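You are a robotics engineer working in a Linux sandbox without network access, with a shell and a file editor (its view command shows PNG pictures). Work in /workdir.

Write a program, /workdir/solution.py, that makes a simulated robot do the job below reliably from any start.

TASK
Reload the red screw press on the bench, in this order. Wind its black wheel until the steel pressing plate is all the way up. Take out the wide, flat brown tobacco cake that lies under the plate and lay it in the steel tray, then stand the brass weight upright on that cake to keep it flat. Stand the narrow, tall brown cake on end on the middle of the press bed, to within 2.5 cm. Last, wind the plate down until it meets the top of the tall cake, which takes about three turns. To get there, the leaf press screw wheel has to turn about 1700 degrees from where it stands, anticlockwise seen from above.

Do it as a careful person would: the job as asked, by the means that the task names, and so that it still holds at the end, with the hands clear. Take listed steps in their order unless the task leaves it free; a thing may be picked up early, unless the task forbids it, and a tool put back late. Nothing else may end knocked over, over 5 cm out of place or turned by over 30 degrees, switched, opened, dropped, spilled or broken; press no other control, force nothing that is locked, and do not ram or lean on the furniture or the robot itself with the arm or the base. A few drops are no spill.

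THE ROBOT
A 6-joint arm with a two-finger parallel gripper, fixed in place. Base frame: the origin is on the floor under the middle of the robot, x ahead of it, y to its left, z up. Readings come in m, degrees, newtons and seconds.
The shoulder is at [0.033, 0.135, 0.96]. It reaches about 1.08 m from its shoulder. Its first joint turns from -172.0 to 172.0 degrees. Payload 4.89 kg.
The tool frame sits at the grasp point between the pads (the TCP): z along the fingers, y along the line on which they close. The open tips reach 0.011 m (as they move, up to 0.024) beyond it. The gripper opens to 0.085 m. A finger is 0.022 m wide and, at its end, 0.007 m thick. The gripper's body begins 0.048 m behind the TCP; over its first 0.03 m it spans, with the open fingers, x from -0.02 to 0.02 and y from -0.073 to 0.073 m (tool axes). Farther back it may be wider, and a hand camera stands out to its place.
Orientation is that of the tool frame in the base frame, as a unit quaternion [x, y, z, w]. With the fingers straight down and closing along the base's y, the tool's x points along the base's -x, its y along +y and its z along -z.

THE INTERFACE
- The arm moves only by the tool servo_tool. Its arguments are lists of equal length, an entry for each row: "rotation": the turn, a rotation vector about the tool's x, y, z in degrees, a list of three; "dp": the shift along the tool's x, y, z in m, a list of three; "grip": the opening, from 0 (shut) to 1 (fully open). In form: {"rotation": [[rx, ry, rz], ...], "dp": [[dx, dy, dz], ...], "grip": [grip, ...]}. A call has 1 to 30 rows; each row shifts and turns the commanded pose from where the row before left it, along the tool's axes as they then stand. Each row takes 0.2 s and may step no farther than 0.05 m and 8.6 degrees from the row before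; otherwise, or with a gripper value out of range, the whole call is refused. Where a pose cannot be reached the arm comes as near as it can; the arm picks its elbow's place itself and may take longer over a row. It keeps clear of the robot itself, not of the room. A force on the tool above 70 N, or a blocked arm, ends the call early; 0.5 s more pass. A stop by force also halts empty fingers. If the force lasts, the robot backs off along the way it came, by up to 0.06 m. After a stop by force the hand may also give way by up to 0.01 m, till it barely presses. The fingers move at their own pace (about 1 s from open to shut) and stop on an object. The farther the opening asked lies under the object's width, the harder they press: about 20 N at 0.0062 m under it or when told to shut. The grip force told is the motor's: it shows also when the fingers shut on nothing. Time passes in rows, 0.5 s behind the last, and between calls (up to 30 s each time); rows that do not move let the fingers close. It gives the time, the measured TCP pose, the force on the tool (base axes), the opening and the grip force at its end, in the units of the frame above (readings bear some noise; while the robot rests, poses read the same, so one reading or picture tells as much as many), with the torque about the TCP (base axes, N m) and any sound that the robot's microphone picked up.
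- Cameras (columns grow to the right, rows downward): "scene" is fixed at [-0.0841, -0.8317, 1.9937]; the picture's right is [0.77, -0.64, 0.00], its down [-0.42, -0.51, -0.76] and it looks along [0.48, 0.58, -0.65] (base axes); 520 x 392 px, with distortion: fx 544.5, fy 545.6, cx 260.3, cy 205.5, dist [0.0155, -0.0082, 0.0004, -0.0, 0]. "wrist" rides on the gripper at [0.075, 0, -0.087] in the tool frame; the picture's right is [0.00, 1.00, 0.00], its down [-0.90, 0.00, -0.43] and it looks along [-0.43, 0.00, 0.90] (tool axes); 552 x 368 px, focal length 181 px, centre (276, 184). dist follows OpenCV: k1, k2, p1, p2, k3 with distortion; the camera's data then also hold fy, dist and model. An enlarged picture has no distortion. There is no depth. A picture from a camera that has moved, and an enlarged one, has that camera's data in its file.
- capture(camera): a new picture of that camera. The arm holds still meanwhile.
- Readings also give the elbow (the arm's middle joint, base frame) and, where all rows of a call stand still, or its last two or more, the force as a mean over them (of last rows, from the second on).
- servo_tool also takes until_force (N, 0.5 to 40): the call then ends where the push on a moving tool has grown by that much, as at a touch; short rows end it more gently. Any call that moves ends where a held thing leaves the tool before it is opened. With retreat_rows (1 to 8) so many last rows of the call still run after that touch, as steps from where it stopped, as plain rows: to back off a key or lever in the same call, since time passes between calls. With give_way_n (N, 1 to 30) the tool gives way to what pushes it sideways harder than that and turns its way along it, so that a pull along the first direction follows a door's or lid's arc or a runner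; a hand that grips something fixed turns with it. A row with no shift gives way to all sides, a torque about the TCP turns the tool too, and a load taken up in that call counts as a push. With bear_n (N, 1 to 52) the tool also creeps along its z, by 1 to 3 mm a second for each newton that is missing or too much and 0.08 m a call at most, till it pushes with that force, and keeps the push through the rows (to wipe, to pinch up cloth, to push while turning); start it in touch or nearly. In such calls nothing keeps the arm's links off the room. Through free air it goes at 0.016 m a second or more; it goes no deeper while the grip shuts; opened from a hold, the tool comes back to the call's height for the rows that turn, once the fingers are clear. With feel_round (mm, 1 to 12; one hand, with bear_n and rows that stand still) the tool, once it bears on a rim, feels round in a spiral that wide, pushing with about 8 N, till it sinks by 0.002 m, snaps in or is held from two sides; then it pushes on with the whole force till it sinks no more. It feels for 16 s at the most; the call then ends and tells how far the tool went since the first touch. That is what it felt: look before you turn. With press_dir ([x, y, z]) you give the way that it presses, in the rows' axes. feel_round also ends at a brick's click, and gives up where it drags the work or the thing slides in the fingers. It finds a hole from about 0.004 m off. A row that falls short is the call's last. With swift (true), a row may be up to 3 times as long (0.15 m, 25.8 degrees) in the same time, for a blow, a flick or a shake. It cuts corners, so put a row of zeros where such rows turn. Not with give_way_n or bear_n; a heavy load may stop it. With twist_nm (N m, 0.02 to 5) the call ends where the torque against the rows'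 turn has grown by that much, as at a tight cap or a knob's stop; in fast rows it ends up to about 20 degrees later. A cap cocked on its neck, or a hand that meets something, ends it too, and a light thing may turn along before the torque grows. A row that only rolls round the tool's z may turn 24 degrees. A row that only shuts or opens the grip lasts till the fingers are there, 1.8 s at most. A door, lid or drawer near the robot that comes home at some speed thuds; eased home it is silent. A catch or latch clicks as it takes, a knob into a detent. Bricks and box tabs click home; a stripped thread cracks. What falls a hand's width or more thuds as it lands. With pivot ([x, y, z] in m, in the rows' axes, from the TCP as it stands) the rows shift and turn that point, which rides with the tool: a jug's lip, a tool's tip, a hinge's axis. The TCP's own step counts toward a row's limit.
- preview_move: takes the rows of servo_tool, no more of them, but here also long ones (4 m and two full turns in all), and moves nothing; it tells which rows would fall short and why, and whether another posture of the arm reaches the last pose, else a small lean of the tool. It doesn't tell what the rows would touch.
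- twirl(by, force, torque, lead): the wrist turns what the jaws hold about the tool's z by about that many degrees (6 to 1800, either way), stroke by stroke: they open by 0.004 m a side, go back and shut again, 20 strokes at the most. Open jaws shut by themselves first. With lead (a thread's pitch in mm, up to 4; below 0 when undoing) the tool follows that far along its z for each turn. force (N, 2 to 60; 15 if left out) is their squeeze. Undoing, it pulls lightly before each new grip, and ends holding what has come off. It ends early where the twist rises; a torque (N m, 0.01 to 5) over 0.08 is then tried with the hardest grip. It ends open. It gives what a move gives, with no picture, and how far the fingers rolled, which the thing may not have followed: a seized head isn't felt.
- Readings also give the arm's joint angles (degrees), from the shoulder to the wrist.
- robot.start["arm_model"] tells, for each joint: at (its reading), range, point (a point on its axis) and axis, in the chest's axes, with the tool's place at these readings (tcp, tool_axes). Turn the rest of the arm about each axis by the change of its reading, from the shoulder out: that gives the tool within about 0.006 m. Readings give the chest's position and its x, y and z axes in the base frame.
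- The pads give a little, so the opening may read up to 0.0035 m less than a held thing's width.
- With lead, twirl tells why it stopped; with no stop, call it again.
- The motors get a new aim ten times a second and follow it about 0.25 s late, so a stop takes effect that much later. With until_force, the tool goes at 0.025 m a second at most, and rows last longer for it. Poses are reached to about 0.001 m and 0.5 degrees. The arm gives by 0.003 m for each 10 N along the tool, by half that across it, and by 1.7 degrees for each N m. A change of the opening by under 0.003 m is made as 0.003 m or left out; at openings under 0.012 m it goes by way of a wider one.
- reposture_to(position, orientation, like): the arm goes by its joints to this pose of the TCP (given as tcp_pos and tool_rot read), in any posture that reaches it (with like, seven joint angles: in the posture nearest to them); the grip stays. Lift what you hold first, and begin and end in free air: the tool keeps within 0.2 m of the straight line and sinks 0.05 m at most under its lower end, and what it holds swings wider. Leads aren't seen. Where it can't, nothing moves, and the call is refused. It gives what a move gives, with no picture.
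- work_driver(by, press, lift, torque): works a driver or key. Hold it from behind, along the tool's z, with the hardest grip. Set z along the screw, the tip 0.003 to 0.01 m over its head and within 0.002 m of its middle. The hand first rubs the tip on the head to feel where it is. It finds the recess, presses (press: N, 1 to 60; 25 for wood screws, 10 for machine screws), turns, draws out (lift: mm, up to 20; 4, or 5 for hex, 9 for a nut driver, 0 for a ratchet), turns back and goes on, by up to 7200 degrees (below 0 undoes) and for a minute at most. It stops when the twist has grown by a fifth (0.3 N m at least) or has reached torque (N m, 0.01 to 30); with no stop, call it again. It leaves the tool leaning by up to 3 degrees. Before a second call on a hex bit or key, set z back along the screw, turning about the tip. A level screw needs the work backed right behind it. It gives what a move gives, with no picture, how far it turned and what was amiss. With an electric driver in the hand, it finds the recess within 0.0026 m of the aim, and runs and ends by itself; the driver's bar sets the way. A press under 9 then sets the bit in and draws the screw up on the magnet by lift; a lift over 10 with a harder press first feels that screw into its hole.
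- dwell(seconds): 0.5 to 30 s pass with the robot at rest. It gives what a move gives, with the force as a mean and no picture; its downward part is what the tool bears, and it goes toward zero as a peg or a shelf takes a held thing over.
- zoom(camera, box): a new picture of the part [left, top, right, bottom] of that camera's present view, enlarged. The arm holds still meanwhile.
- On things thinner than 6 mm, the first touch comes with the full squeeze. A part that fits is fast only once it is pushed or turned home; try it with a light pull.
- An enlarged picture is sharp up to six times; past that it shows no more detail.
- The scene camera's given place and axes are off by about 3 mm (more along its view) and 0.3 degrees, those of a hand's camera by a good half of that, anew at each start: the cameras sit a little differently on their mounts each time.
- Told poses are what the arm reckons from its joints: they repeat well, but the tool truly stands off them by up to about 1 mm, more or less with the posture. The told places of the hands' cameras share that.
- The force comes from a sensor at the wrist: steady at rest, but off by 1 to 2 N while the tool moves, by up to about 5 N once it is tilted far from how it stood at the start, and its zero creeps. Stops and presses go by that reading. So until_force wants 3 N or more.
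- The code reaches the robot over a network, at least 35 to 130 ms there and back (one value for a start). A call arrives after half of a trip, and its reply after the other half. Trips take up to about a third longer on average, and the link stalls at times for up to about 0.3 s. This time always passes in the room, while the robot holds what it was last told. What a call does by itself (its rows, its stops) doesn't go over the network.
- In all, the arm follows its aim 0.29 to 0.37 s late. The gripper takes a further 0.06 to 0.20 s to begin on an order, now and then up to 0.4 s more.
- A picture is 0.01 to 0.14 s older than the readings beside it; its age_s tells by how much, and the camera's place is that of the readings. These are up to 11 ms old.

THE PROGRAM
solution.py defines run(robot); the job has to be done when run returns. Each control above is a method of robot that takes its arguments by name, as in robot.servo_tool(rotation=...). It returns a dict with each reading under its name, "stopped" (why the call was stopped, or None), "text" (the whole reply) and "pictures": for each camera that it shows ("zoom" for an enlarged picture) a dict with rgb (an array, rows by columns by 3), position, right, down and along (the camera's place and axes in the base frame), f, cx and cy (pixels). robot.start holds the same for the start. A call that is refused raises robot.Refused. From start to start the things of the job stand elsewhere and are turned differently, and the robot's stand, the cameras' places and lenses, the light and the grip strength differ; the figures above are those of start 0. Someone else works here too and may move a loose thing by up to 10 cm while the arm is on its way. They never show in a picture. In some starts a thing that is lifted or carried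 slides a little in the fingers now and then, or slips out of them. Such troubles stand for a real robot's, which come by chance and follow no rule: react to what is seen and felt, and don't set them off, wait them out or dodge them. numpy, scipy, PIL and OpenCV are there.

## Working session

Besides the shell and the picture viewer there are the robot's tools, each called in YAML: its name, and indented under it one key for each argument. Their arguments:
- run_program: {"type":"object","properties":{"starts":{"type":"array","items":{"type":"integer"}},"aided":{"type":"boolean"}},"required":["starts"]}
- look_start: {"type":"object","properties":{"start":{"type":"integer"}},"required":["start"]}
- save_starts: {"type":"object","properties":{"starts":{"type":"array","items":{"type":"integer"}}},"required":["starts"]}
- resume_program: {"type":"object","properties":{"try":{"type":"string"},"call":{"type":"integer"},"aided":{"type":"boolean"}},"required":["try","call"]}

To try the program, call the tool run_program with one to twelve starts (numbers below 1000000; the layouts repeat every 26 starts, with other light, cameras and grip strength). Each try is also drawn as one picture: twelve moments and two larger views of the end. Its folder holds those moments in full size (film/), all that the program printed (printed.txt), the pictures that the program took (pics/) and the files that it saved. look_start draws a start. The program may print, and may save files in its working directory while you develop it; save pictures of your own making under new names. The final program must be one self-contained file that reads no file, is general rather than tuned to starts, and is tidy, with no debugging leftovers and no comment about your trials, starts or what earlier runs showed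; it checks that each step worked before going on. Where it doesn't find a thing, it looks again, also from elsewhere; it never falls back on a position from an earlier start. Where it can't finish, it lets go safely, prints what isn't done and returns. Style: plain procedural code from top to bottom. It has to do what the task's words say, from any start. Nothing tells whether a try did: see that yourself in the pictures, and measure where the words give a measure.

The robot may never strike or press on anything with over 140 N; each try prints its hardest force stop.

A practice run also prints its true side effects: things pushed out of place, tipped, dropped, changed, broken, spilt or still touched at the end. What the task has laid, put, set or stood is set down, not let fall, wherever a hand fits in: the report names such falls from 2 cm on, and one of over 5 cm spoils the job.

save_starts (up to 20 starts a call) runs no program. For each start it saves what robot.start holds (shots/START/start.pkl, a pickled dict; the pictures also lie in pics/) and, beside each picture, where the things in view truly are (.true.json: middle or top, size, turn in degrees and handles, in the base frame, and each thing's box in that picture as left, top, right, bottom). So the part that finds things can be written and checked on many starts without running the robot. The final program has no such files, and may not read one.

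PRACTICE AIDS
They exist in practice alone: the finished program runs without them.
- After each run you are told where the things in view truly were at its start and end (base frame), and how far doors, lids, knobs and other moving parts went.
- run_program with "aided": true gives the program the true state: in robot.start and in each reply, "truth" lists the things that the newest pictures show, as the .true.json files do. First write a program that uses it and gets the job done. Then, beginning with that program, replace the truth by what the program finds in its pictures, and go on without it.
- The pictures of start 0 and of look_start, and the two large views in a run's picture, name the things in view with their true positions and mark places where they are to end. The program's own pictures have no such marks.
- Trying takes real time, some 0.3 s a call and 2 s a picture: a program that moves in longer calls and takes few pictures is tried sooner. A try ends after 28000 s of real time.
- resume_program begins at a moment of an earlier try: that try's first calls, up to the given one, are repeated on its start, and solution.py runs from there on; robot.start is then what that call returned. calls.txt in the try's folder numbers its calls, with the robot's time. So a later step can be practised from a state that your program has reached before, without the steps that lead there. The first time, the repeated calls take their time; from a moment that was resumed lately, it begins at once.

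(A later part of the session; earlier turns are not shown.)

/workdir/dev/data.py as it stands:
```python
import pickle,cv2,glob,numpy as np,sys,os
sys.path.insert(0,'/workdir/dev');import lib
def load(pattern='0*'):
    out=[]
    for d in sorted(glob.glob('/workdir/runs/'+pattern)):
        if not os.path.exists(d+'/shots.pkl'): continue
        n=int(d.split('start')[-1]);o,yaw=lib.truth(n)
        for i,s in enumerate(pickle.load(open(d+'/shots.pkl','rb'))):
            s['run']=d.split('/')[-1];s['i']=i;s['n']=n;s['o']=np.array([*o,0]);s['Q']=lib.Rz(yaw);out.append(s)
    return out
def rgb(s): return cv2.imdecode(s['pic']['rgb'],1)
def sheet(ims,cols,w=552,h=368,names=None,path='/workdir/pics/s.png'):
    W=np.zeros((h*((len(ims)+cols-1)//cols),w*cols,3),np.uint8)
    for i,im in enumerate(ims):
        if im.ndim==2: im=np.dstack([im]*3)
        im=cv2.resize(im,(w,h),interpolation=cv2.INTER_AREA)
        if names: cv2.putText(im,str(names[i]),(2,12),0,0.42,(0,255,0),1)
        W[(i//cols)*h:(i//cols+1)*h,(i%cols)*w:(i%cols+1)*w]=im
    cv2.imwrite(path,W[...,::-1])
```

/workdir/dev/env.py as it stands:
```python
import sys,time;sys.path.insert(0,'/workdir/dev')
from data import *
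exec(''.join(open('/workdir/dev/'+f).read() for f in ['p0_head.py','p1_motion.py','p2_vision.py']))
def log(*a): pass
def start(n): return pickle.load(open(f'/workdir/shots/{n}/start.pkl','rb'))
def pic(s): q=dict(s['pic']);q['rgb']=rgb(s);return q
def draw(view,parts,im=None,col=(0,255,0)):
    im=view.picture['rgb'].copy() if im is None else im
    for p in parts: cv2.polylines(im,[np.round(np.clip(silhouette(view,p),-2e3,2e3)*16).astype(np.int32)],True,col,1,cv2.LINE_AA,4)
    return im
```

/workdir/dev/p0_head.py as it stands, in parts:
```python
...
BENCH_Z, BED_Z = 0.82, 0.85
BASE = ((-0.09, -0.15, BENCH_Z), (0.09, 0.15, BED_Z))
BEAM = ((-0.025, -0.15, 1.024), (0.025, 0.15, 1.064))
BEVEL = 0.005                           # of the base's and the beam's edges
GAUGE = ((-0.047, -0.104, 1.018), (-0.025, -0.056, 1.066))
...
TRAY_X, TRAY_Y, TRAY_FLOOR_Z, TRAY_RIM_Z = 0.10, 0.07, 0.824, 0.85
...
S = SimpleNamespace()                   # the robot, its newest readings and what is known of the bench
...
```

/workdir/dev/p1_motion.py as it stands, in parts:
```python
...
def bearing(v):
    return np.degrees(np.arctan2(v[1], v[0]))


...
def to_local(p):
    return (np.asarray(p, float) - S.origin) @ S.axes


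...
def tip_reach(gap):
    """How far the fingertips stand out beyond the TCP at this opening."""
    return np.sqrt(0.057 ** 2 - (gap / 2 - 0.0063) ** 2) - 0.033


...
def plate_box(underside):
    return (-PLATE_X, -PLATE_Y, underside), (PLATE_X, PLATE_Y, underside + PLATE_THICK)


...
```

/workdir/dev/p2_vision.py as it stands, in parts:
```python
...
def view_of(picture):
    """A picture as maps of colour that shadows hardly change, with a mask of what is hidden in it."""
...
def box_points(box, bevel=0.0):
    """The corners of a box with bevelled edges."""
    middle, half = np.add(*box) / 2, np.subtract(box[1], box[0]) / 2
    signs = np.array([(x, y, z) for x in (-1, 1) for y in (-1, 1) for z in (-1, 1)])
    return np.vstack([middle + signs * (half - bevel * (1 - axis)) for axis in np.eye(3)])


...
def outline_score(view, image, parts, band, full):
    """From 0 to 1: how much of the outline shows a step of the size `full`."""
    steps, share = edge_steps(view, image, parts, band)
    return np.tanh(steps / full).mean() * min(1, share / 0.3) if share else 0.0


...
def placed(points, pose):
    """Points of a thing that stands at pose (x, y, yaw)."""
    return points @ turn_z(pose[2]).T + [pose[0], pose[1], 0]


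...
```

```bash
cd /workdir; cat dev/lib.py; cat > /tmp/t5.py <<'E'
exec(open('/workdir/dev/env.py').read())
A=load('00[89]*');ims=[]
L=[s for s in A if s['label']=='lookout' and s['cam']=='zoom'][:1]+[s for s in A if s['label']=='plate' and s['cam']=='zoom'][:1]+[s for s in A if s['label']=='end' and s['cam']=='zoom'][:1]+[s for s in A if s['label']=='handle' and s['cam']=='zoom'][:1]
for s in L:
    S.origin,S.axes=s['o'],s['Q'];v=view_of(pic(s));print(v.picture['rgb'].shape,to_local(v.picture['position']))
    ims.append(draw(v,[box_points(b,BEVEL) for b in (BASE,BEAM)]))
sheet(ims,2,900,600)
E
python3 /tmp/t5.py
```

```text
import numpy as np, json, pickle, cv2
from PIL import Image
np.set_printoptions(precision=4,suppress=True,linewidth=200)
def loadpic(path):
    d=json.load(open(path[:-4]+'.json'))
    for k in ('position','right','down','along'): d[k]=np.array(d[k],float)
    d['rgb']=np.array(Image.open(path).convert('RGB'))
    return d
def Rz(deg):
    a=np.radians(deg);c,s=np.cos(a),np.sin(a)
    return np.array([[c,-s,0],[s,c,0],[0,0,1.]])
def ray(p,u,v):
    d=p['along']+p['right']*(u-p['cx'])/p['f']+p['down']*(v-p['cy'])/p.get('fy',p['f'])
    return d/np.linalg.norm(d)
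def proj(p,X):
    d=np.asarray(X,float)-p['position']; z=d@p['along']
    return np.stack([p['cx']+p['f']*(d@p['right'])/z, p['cy']+p.get('fy',p['f'])*(d@p['down'])/z],-1)
def local(p,o,yaw):
    q=dict(p);R=Rz(-yaw)
    q['position']=R@(p['position']-np.array([o[0],o[1],0]))
    for k in ('right','down','along'): q[k]=R@p[k]
    return q
def tri(obs):
    A=np.zeros((3,3));b=np.zeros(3)
    for p,u,v in obs:
        d=ray(p,u,v);M=np.eye(3)-np.outer(d,d);A+=M;b+=M@p['position']
    X=np.linalg.solve(A,b)
    return X,[float(np.round(np.linalg.norm(proj(p,X)-[u,v]),1)) for p,u,v in obs]
def onz(p,u,v,z):
    d=ray(p,u,v);return p['position']+d*(z-p['position'][2])/d[2]
def truth(s):
    seen={}
    for c in ['scene','wrist']:
        for t in json.load(open(f'/workdir/shots/{s%26}/pics/000_{c}.true.json'))['things']:
            seen.setdefault(t['name'],t)
    o=np.array(seen['leaf press screw wheel']['pivot'][:2]); yaw=(seen['test weight']['yaw']-90+180)%360-180
    return o,yaw
(368, 552, 3) [-0.3078 -0.152   1.3901]
(368, 552, 3) [-0.2503 -0.0009  1.0387]
(368, 552, 3) [-0.2891 -0.0011  1.0077]
(368, 552, 3) [-0.231  -0.1143  1.3506]
```

View /workdir/pics/s.png

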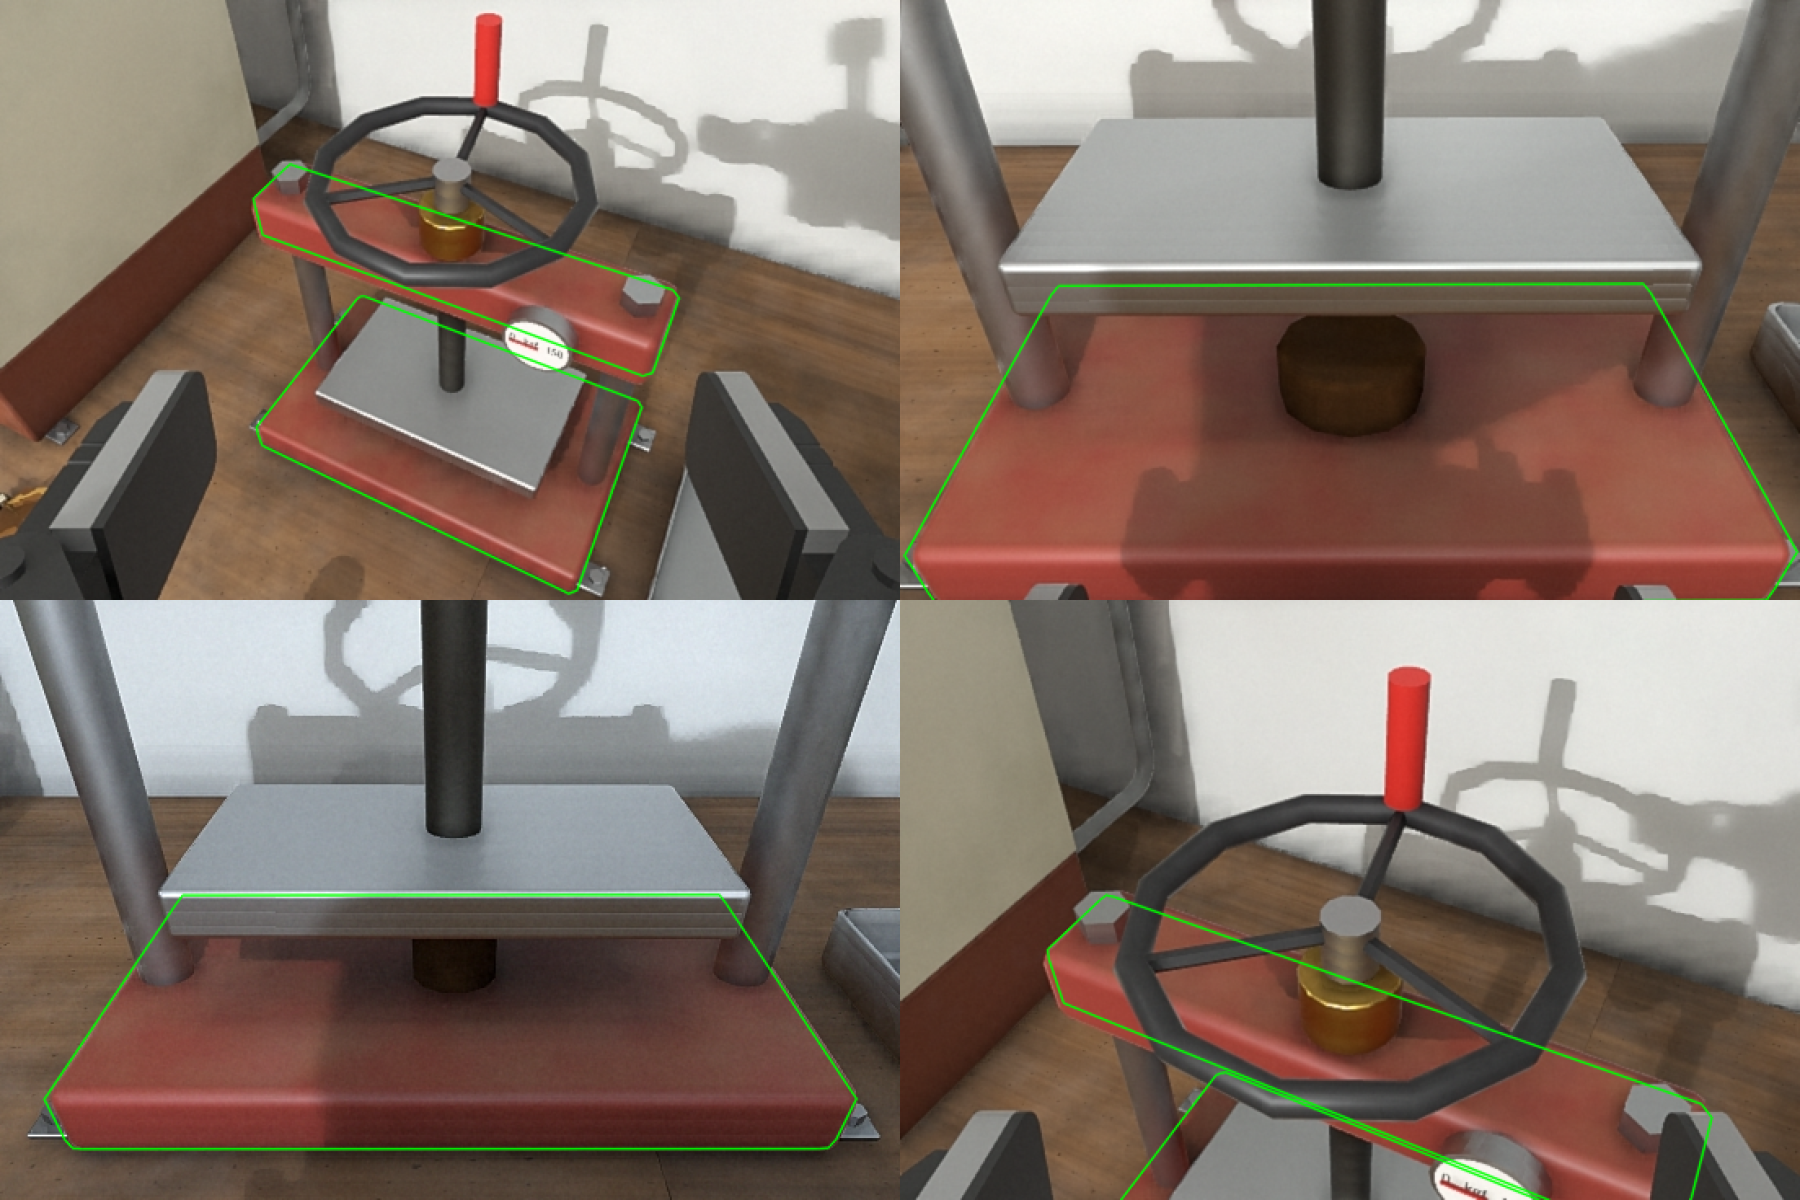

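```bash
cd /workdir; cat > /tmp/t6.py <<'E'
exec(open('/workdir/dev/env.py').read())
A=[s for s in load('00[89]*') if s['label'] in('lookout','handle') and s['cam']=='zoom']
for s in A: s['v']=view_of(pic(s))
def score(x,band):
    t=0
    for s in A:
        S.origin,S.axes=s['o'],s['Q']
        t+=outline_score(s['v'],s['v'].red,[box_points(((-x[0],-x[1],x[2]),(x[0],x[1],x[3])),x[4])],band,0.4)
    return -t/len(A)
for x0 in ([.03,.15,1.02,1.064,.005],[.035,.15,1.024,1.06,.005]):
  x=np.array(x0)
  for band in (0.005,0.003,0.002):
    r=minimize(score,x,args=(band,),method='Nelder-Mead',options=dict(initial_simplex=np.vstack([x,x+np.eye(5)*band]),maxfev=200));x=r.x;print(x,r.fun)
ims=[]
for s in A[:4]:
    S.origin,S.axes=s['o'],s['Q'];ims.append(draw(s['v'],[box_points(((-x[0],-x[1],x[2]),(x[0],x[1],x[3])),x[4]),box_points(GAUGE),box_points(plate_box(0.88))]))
sheet(ims,2,900,600)
E
python3 /tmp/t6.py
```

```text
[0.0308 0.1491 1.0204 1.0658 0.0054] -0.4311069930828374
[0.0304 0.1488 1.0208 1.0663 0.0056] -0.3796115913349945
[0.0305 0.1488 1.0206 1.0667 0.0063] -0.3120318062589448
[0.0336 0.1507 1.019  1.0683 0.0107] -0.4357171649924732
[0.0326 0.1499 1.0203 1.0677 0.0094] -0.3806870552678703
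[0.0327 0.1498 1.02   1.0679 0.0097] -0.3124507764912173
```

View /workdir/pics/s.png

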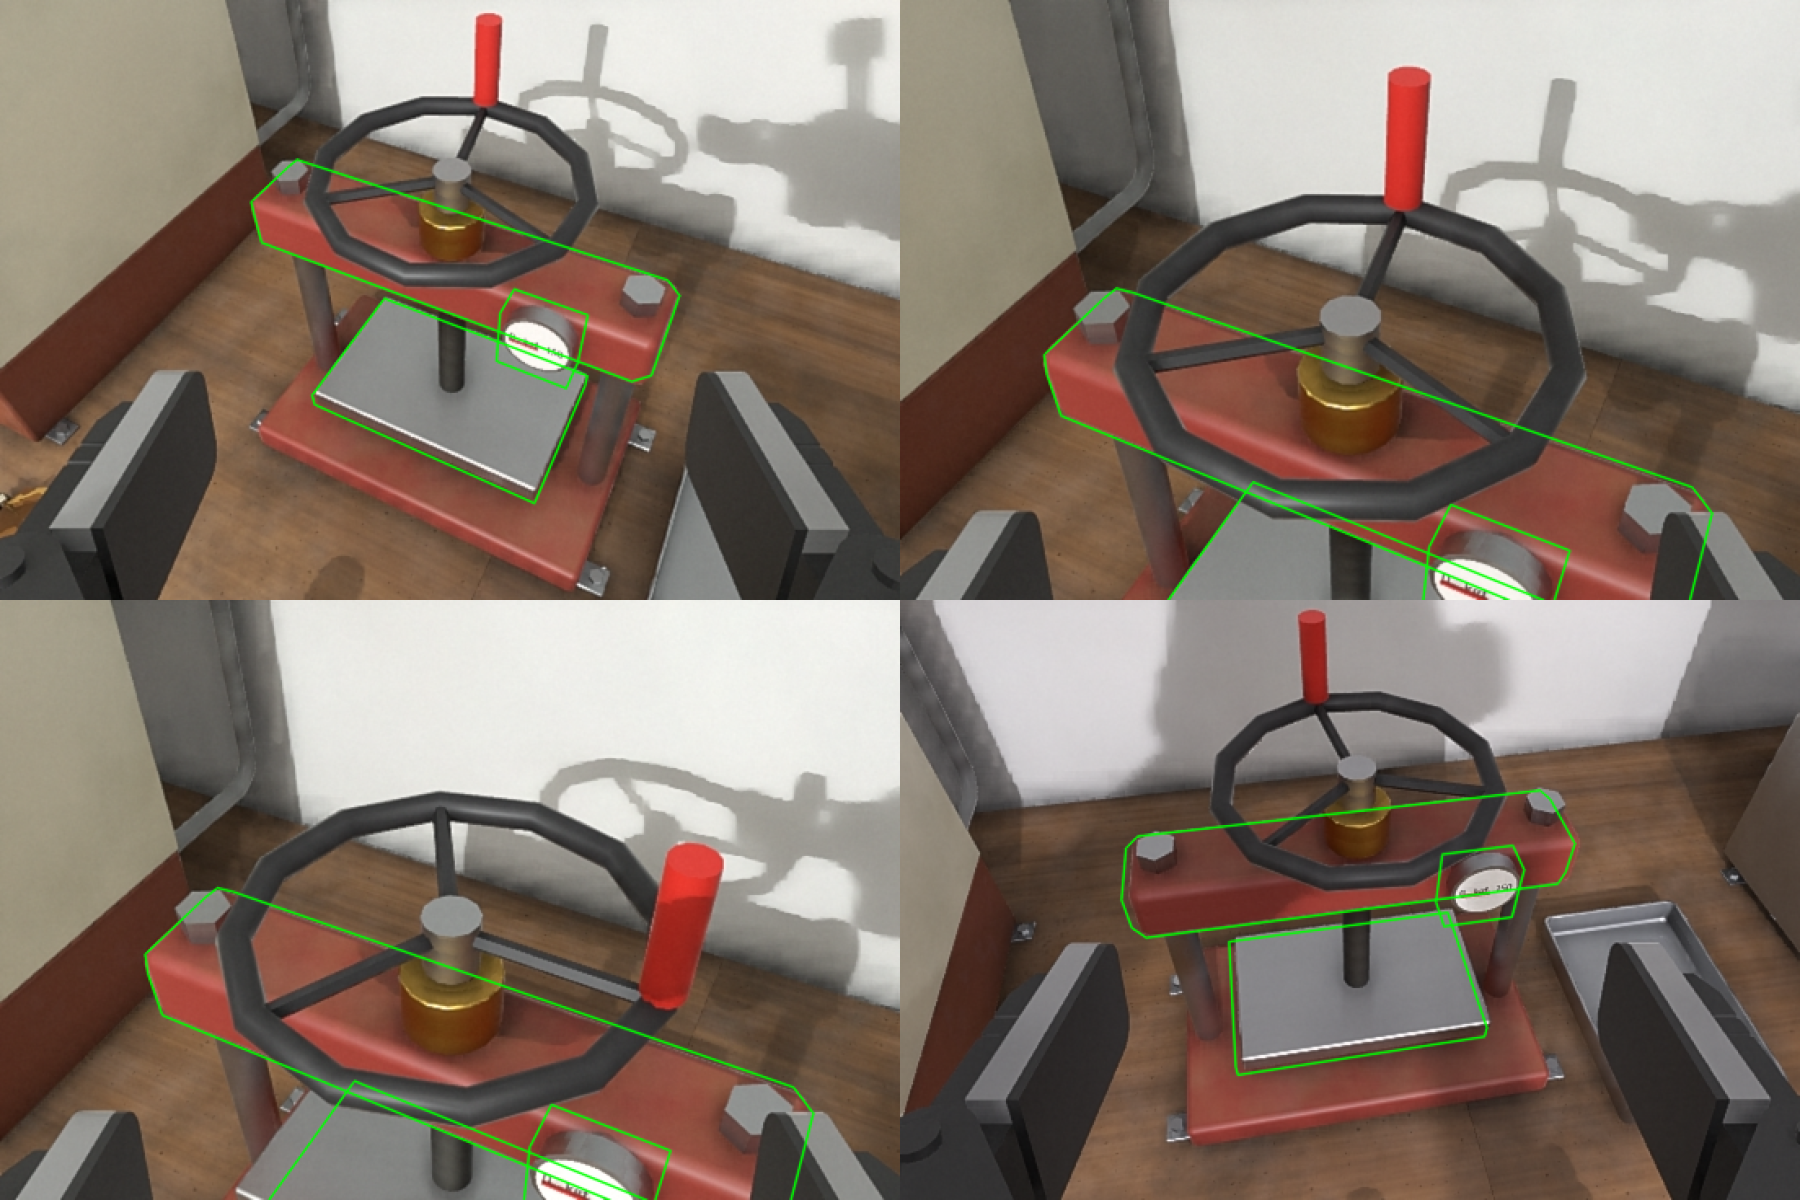

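```bash
cd /workdir; sed -i 's/^BEAM = .*/BEAM = ((-0.03, -0.15, 1.02), (0.03, 0.15, 1.066))/; s/^GAUGE = .*/GAUGE = ((-0.047, -0.104, 1.018), (-0.03, -0.056, 1.066))/' dev/p0_head.py; cat > /tmp/t7.py <<'E'
exec(open('/workdir/dev/env.py').read())
A=load('00[89]*')
from collections import Counter
print(Counter((s['label'],s['cam']) for s in A))
ims=[];names=[]
for lab,n in [('survey',9),('at weight',1),('at tall cake',7),('near tall cake',13),('near flat cake',11),('held weight',20)]:
    s=[s for s in A if s['label']==lab and s['n']==n][0];v=view_of(pic(s))
    ims+=[v.picture['rgb'],np.clip(v.yellow*200,0,255).astype(np.uint8),np.clip(128+v.red*160,0,255).astype(np.uint8),np.clip(v.brass*250,0,255).astype(np.uint8)];names+=[lab,'yellow','red','brass']
sheet(ims,4,460,306,names)
E
python3 /tmp/t7.py
```

```text
Counter({('survey', 'wrist'): 37, ('at flat cake', 'zoom'): 21, ('handle', 'zoom'): 16, ('near flat cake', 'wrist'): 16, ('near tall cake', 'wrist'): 16, ('find flat cake', 'zoom'): 14, ('at tall cake', 'zoom'): 14, ('find tall cake', 'zoom'): 14, ('', 'scene'): 9, ('', 'wrist'): 9, ('lookout', 'wrist'): 9, ('lookout', 'zoom'): 9, ('plate', 'zoom'): 9, ('held flat cake', 'wrist'): 8, ('near weight', 'wrist'): 8, ('held weight', 'wrist'): 8, ('held tall cake', 'wrist'): 8, ('at weight', 'zoom'): 8, ('find weight', 'zoom'): 7, ('tray', 'zoom'): 6, ('loaded', 'zoom'): 6, ('end', 'zoom'): 6, ('survey', 'zoom'): 3, ('handle', 'wrist'): 2, ('handle near', 'wrist'): 2, ('pre flat cake', 'wrist'): 2, ('pre flat cake', 'zoom'): 2, ('pre tall cake', 'wrist'): 2, ('pre tall cake', 'zoom'): 2, ('crank end', 'wrist'): 1, ('plate', 'wrist'): 1, ('over tray', 'wrist'): 1, ('in tray', 'wrist'): 1, ('in tray', 'zoom'): 1, ('pre weight', 'wrist'): 1, ('pre weight', 'zoom'): 1, ('weight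 before tray', 'wrist'): 1, ('weight before tray', 'zoom'): 1, ('stack', 'wrist'): 1, ('stack', 'zoom'): 1, ('mid', 'wrist'): 1, ('centre', 'wrist'): 1, ('centre', 'zoom'): 1})
```

View /workdir/pics/s.png

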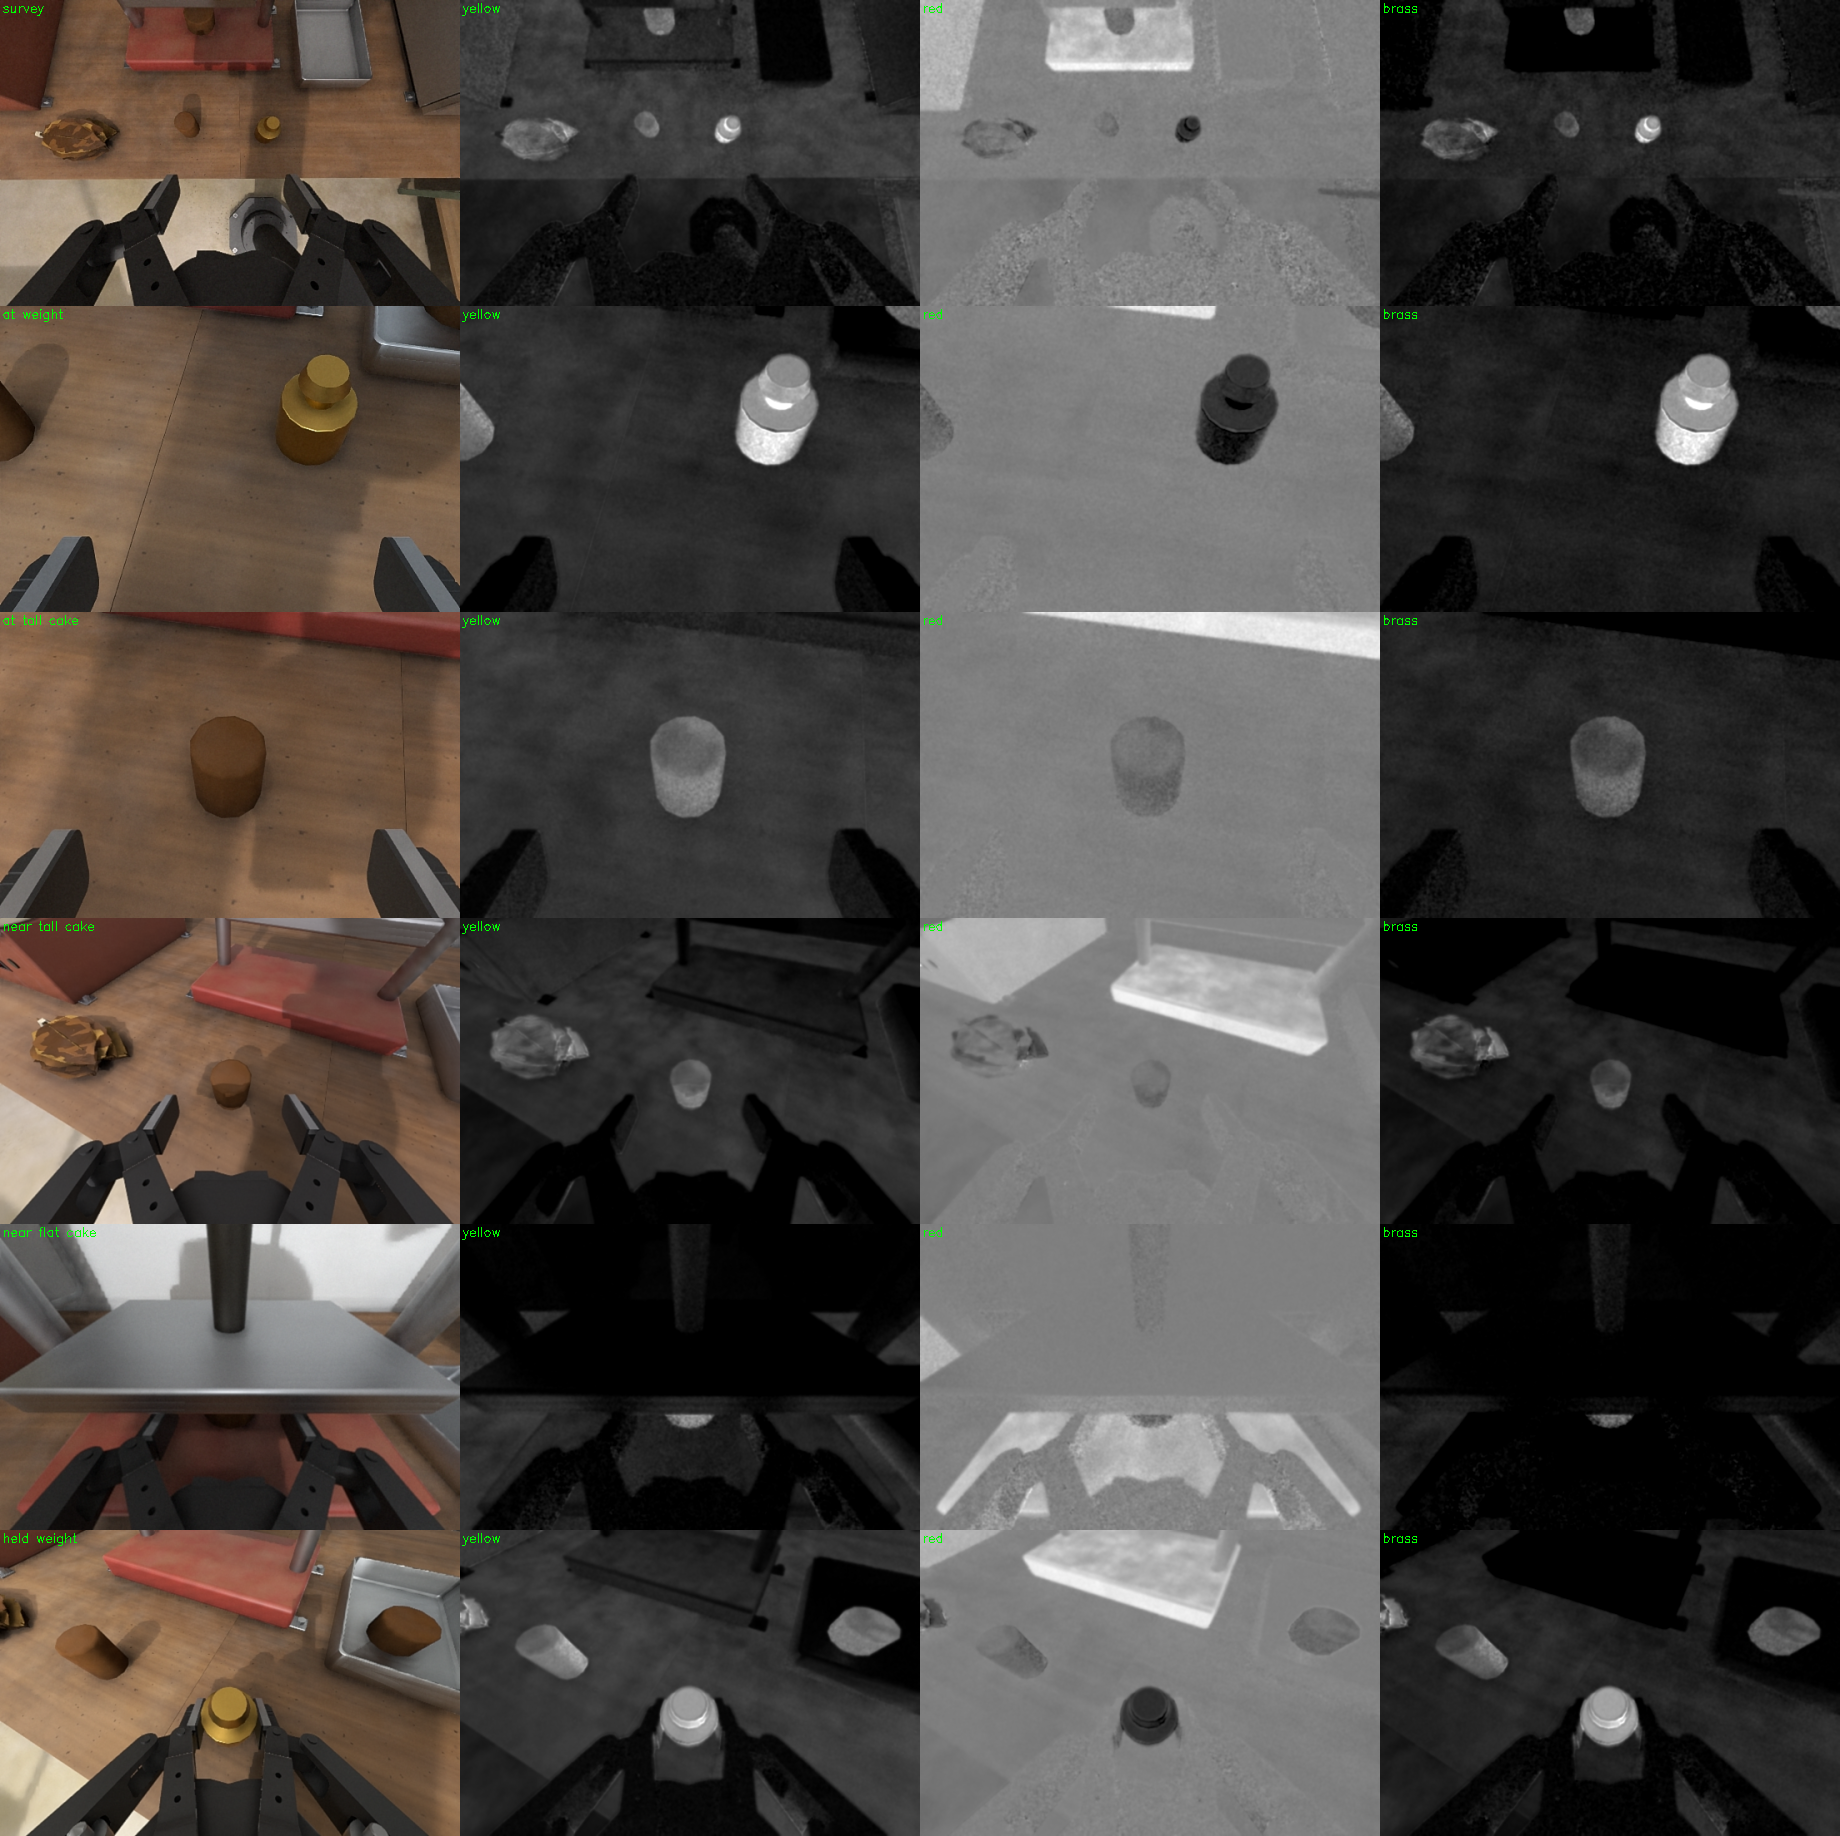

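```bash
cd /workdir; cat > /tmp/t8.py <<'E'
exec(open('/workdir/dev/env.py').read())
A=load('00[89]*')
st=start(0);w=st['pictures']['wrist'];Rt=Rotation.from_quat(st['tool_rot']).as_matrix();C=Rt.T@np.column_stack([w['right'],w['down'],w['along']]);off=(w['position']-st['tcp_pos'])@Rt
print(off,C,{k:v for k,v in w.items() if k!='rgb'})
def tool(s):
    p=s['pic'];R=np.column_stack([p['right'],p['down'],p['along']])@C.T
    return to_local(p['position']-R@off),S.axes.T@R
def hand_parts(gap):
    tip=tip_reach(gap);parts=[box_points(((-0.03,-0.04,-0.075),(0.024,0.04,-0.04)))]
    for side in (-1,1):
        parts.append(box_points(((-0.013,gap/2-0.002,tip-0.04),(0.013,gap/2+0.011,tip+0.002)))*[1,side,1])
        parts.append(np.vstack([box_points(((-0.02,gap/2-0.002,tip-0.05),(0.02,gap/2+0.025,tip-0.035))),box_points(((-0.02,0.008,-0.07),(0.02,0.068,-0.06))),box_points(((-0.012,gap/2,tip-0.02),(0.012,gap/2+0.016,tip-0.012)))])*[1,side,1])
    return parts
ims=[]
for lab,n in [('survey',9),('held flat cake',1),('held weight',20),('held tall cake',7)]:
    s=[s for s in A if s['label']==lab and s['n']==n][0];S.origin,S.axes=s['o'],s['Q'];v=view_of(pic(s));p,R=tool(s);print(s['gap'])
    ims.append(draw(v,[p+q@R.T for q in hand_parts(s['gap'])]))
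for lab,n in [('tray',9),('tray',1)]:
    s=[s for s in A if s['label']==lab and s['n']==n][0];S.origin,S.axes=s['o'],s['Q'];v=view_of(pic(s));t=s['truth']['traytop'];T=np.r_[to_local(t["top"])[:2], (t["yaw"] - bearing(S.axes[:, 0]) + 90) % 180 - 90];print(t,T)
    ims.append(draw(v,[placed(box_points(((-TRAY_X,-TRAY_Y,BENCH_Z),(TRAY_X,TRAY_Y,TRAY_RIM_Z))),T)]))
sheet(ims,2,828,552)
E
python3 /tmp/t8.py
```

```text
[ 0.0756  0.0001 -0.0874] [[-0.0018 -0.9021 -0.4317]
 [ 1.     -0.0022  0.0002]
 [-0.0012 -0.4317  0.9021]] {'position': array([0.2614, 0.1929, 1.4273]), 'right': array([0.0018, 1.    , 0.0012]), 'down': array([ 0.9021, -0.0022,  0.4317]), 'along': array([ 0.4317,  0.0002, -0.9021]), 'f': 180.7, 'cx': 276.0, 'cy': 184.0, 'age_s': 0.053}
0.0847
0.0588
0.042
0.0375
{'name': 'parts tray', 'top': [0.467, -0.453, 0.824], 'size': [0.194, 0.134], 'yaw': 135.0} [-0.0297 -0.2701  0.    ]
{'name': 'parts tray', 'top': [0.8, -0.04, 0.824], 'size': [0.194, 0.134], 'yaw': -180.0} [-0.03 -0.27  0.  ]
```

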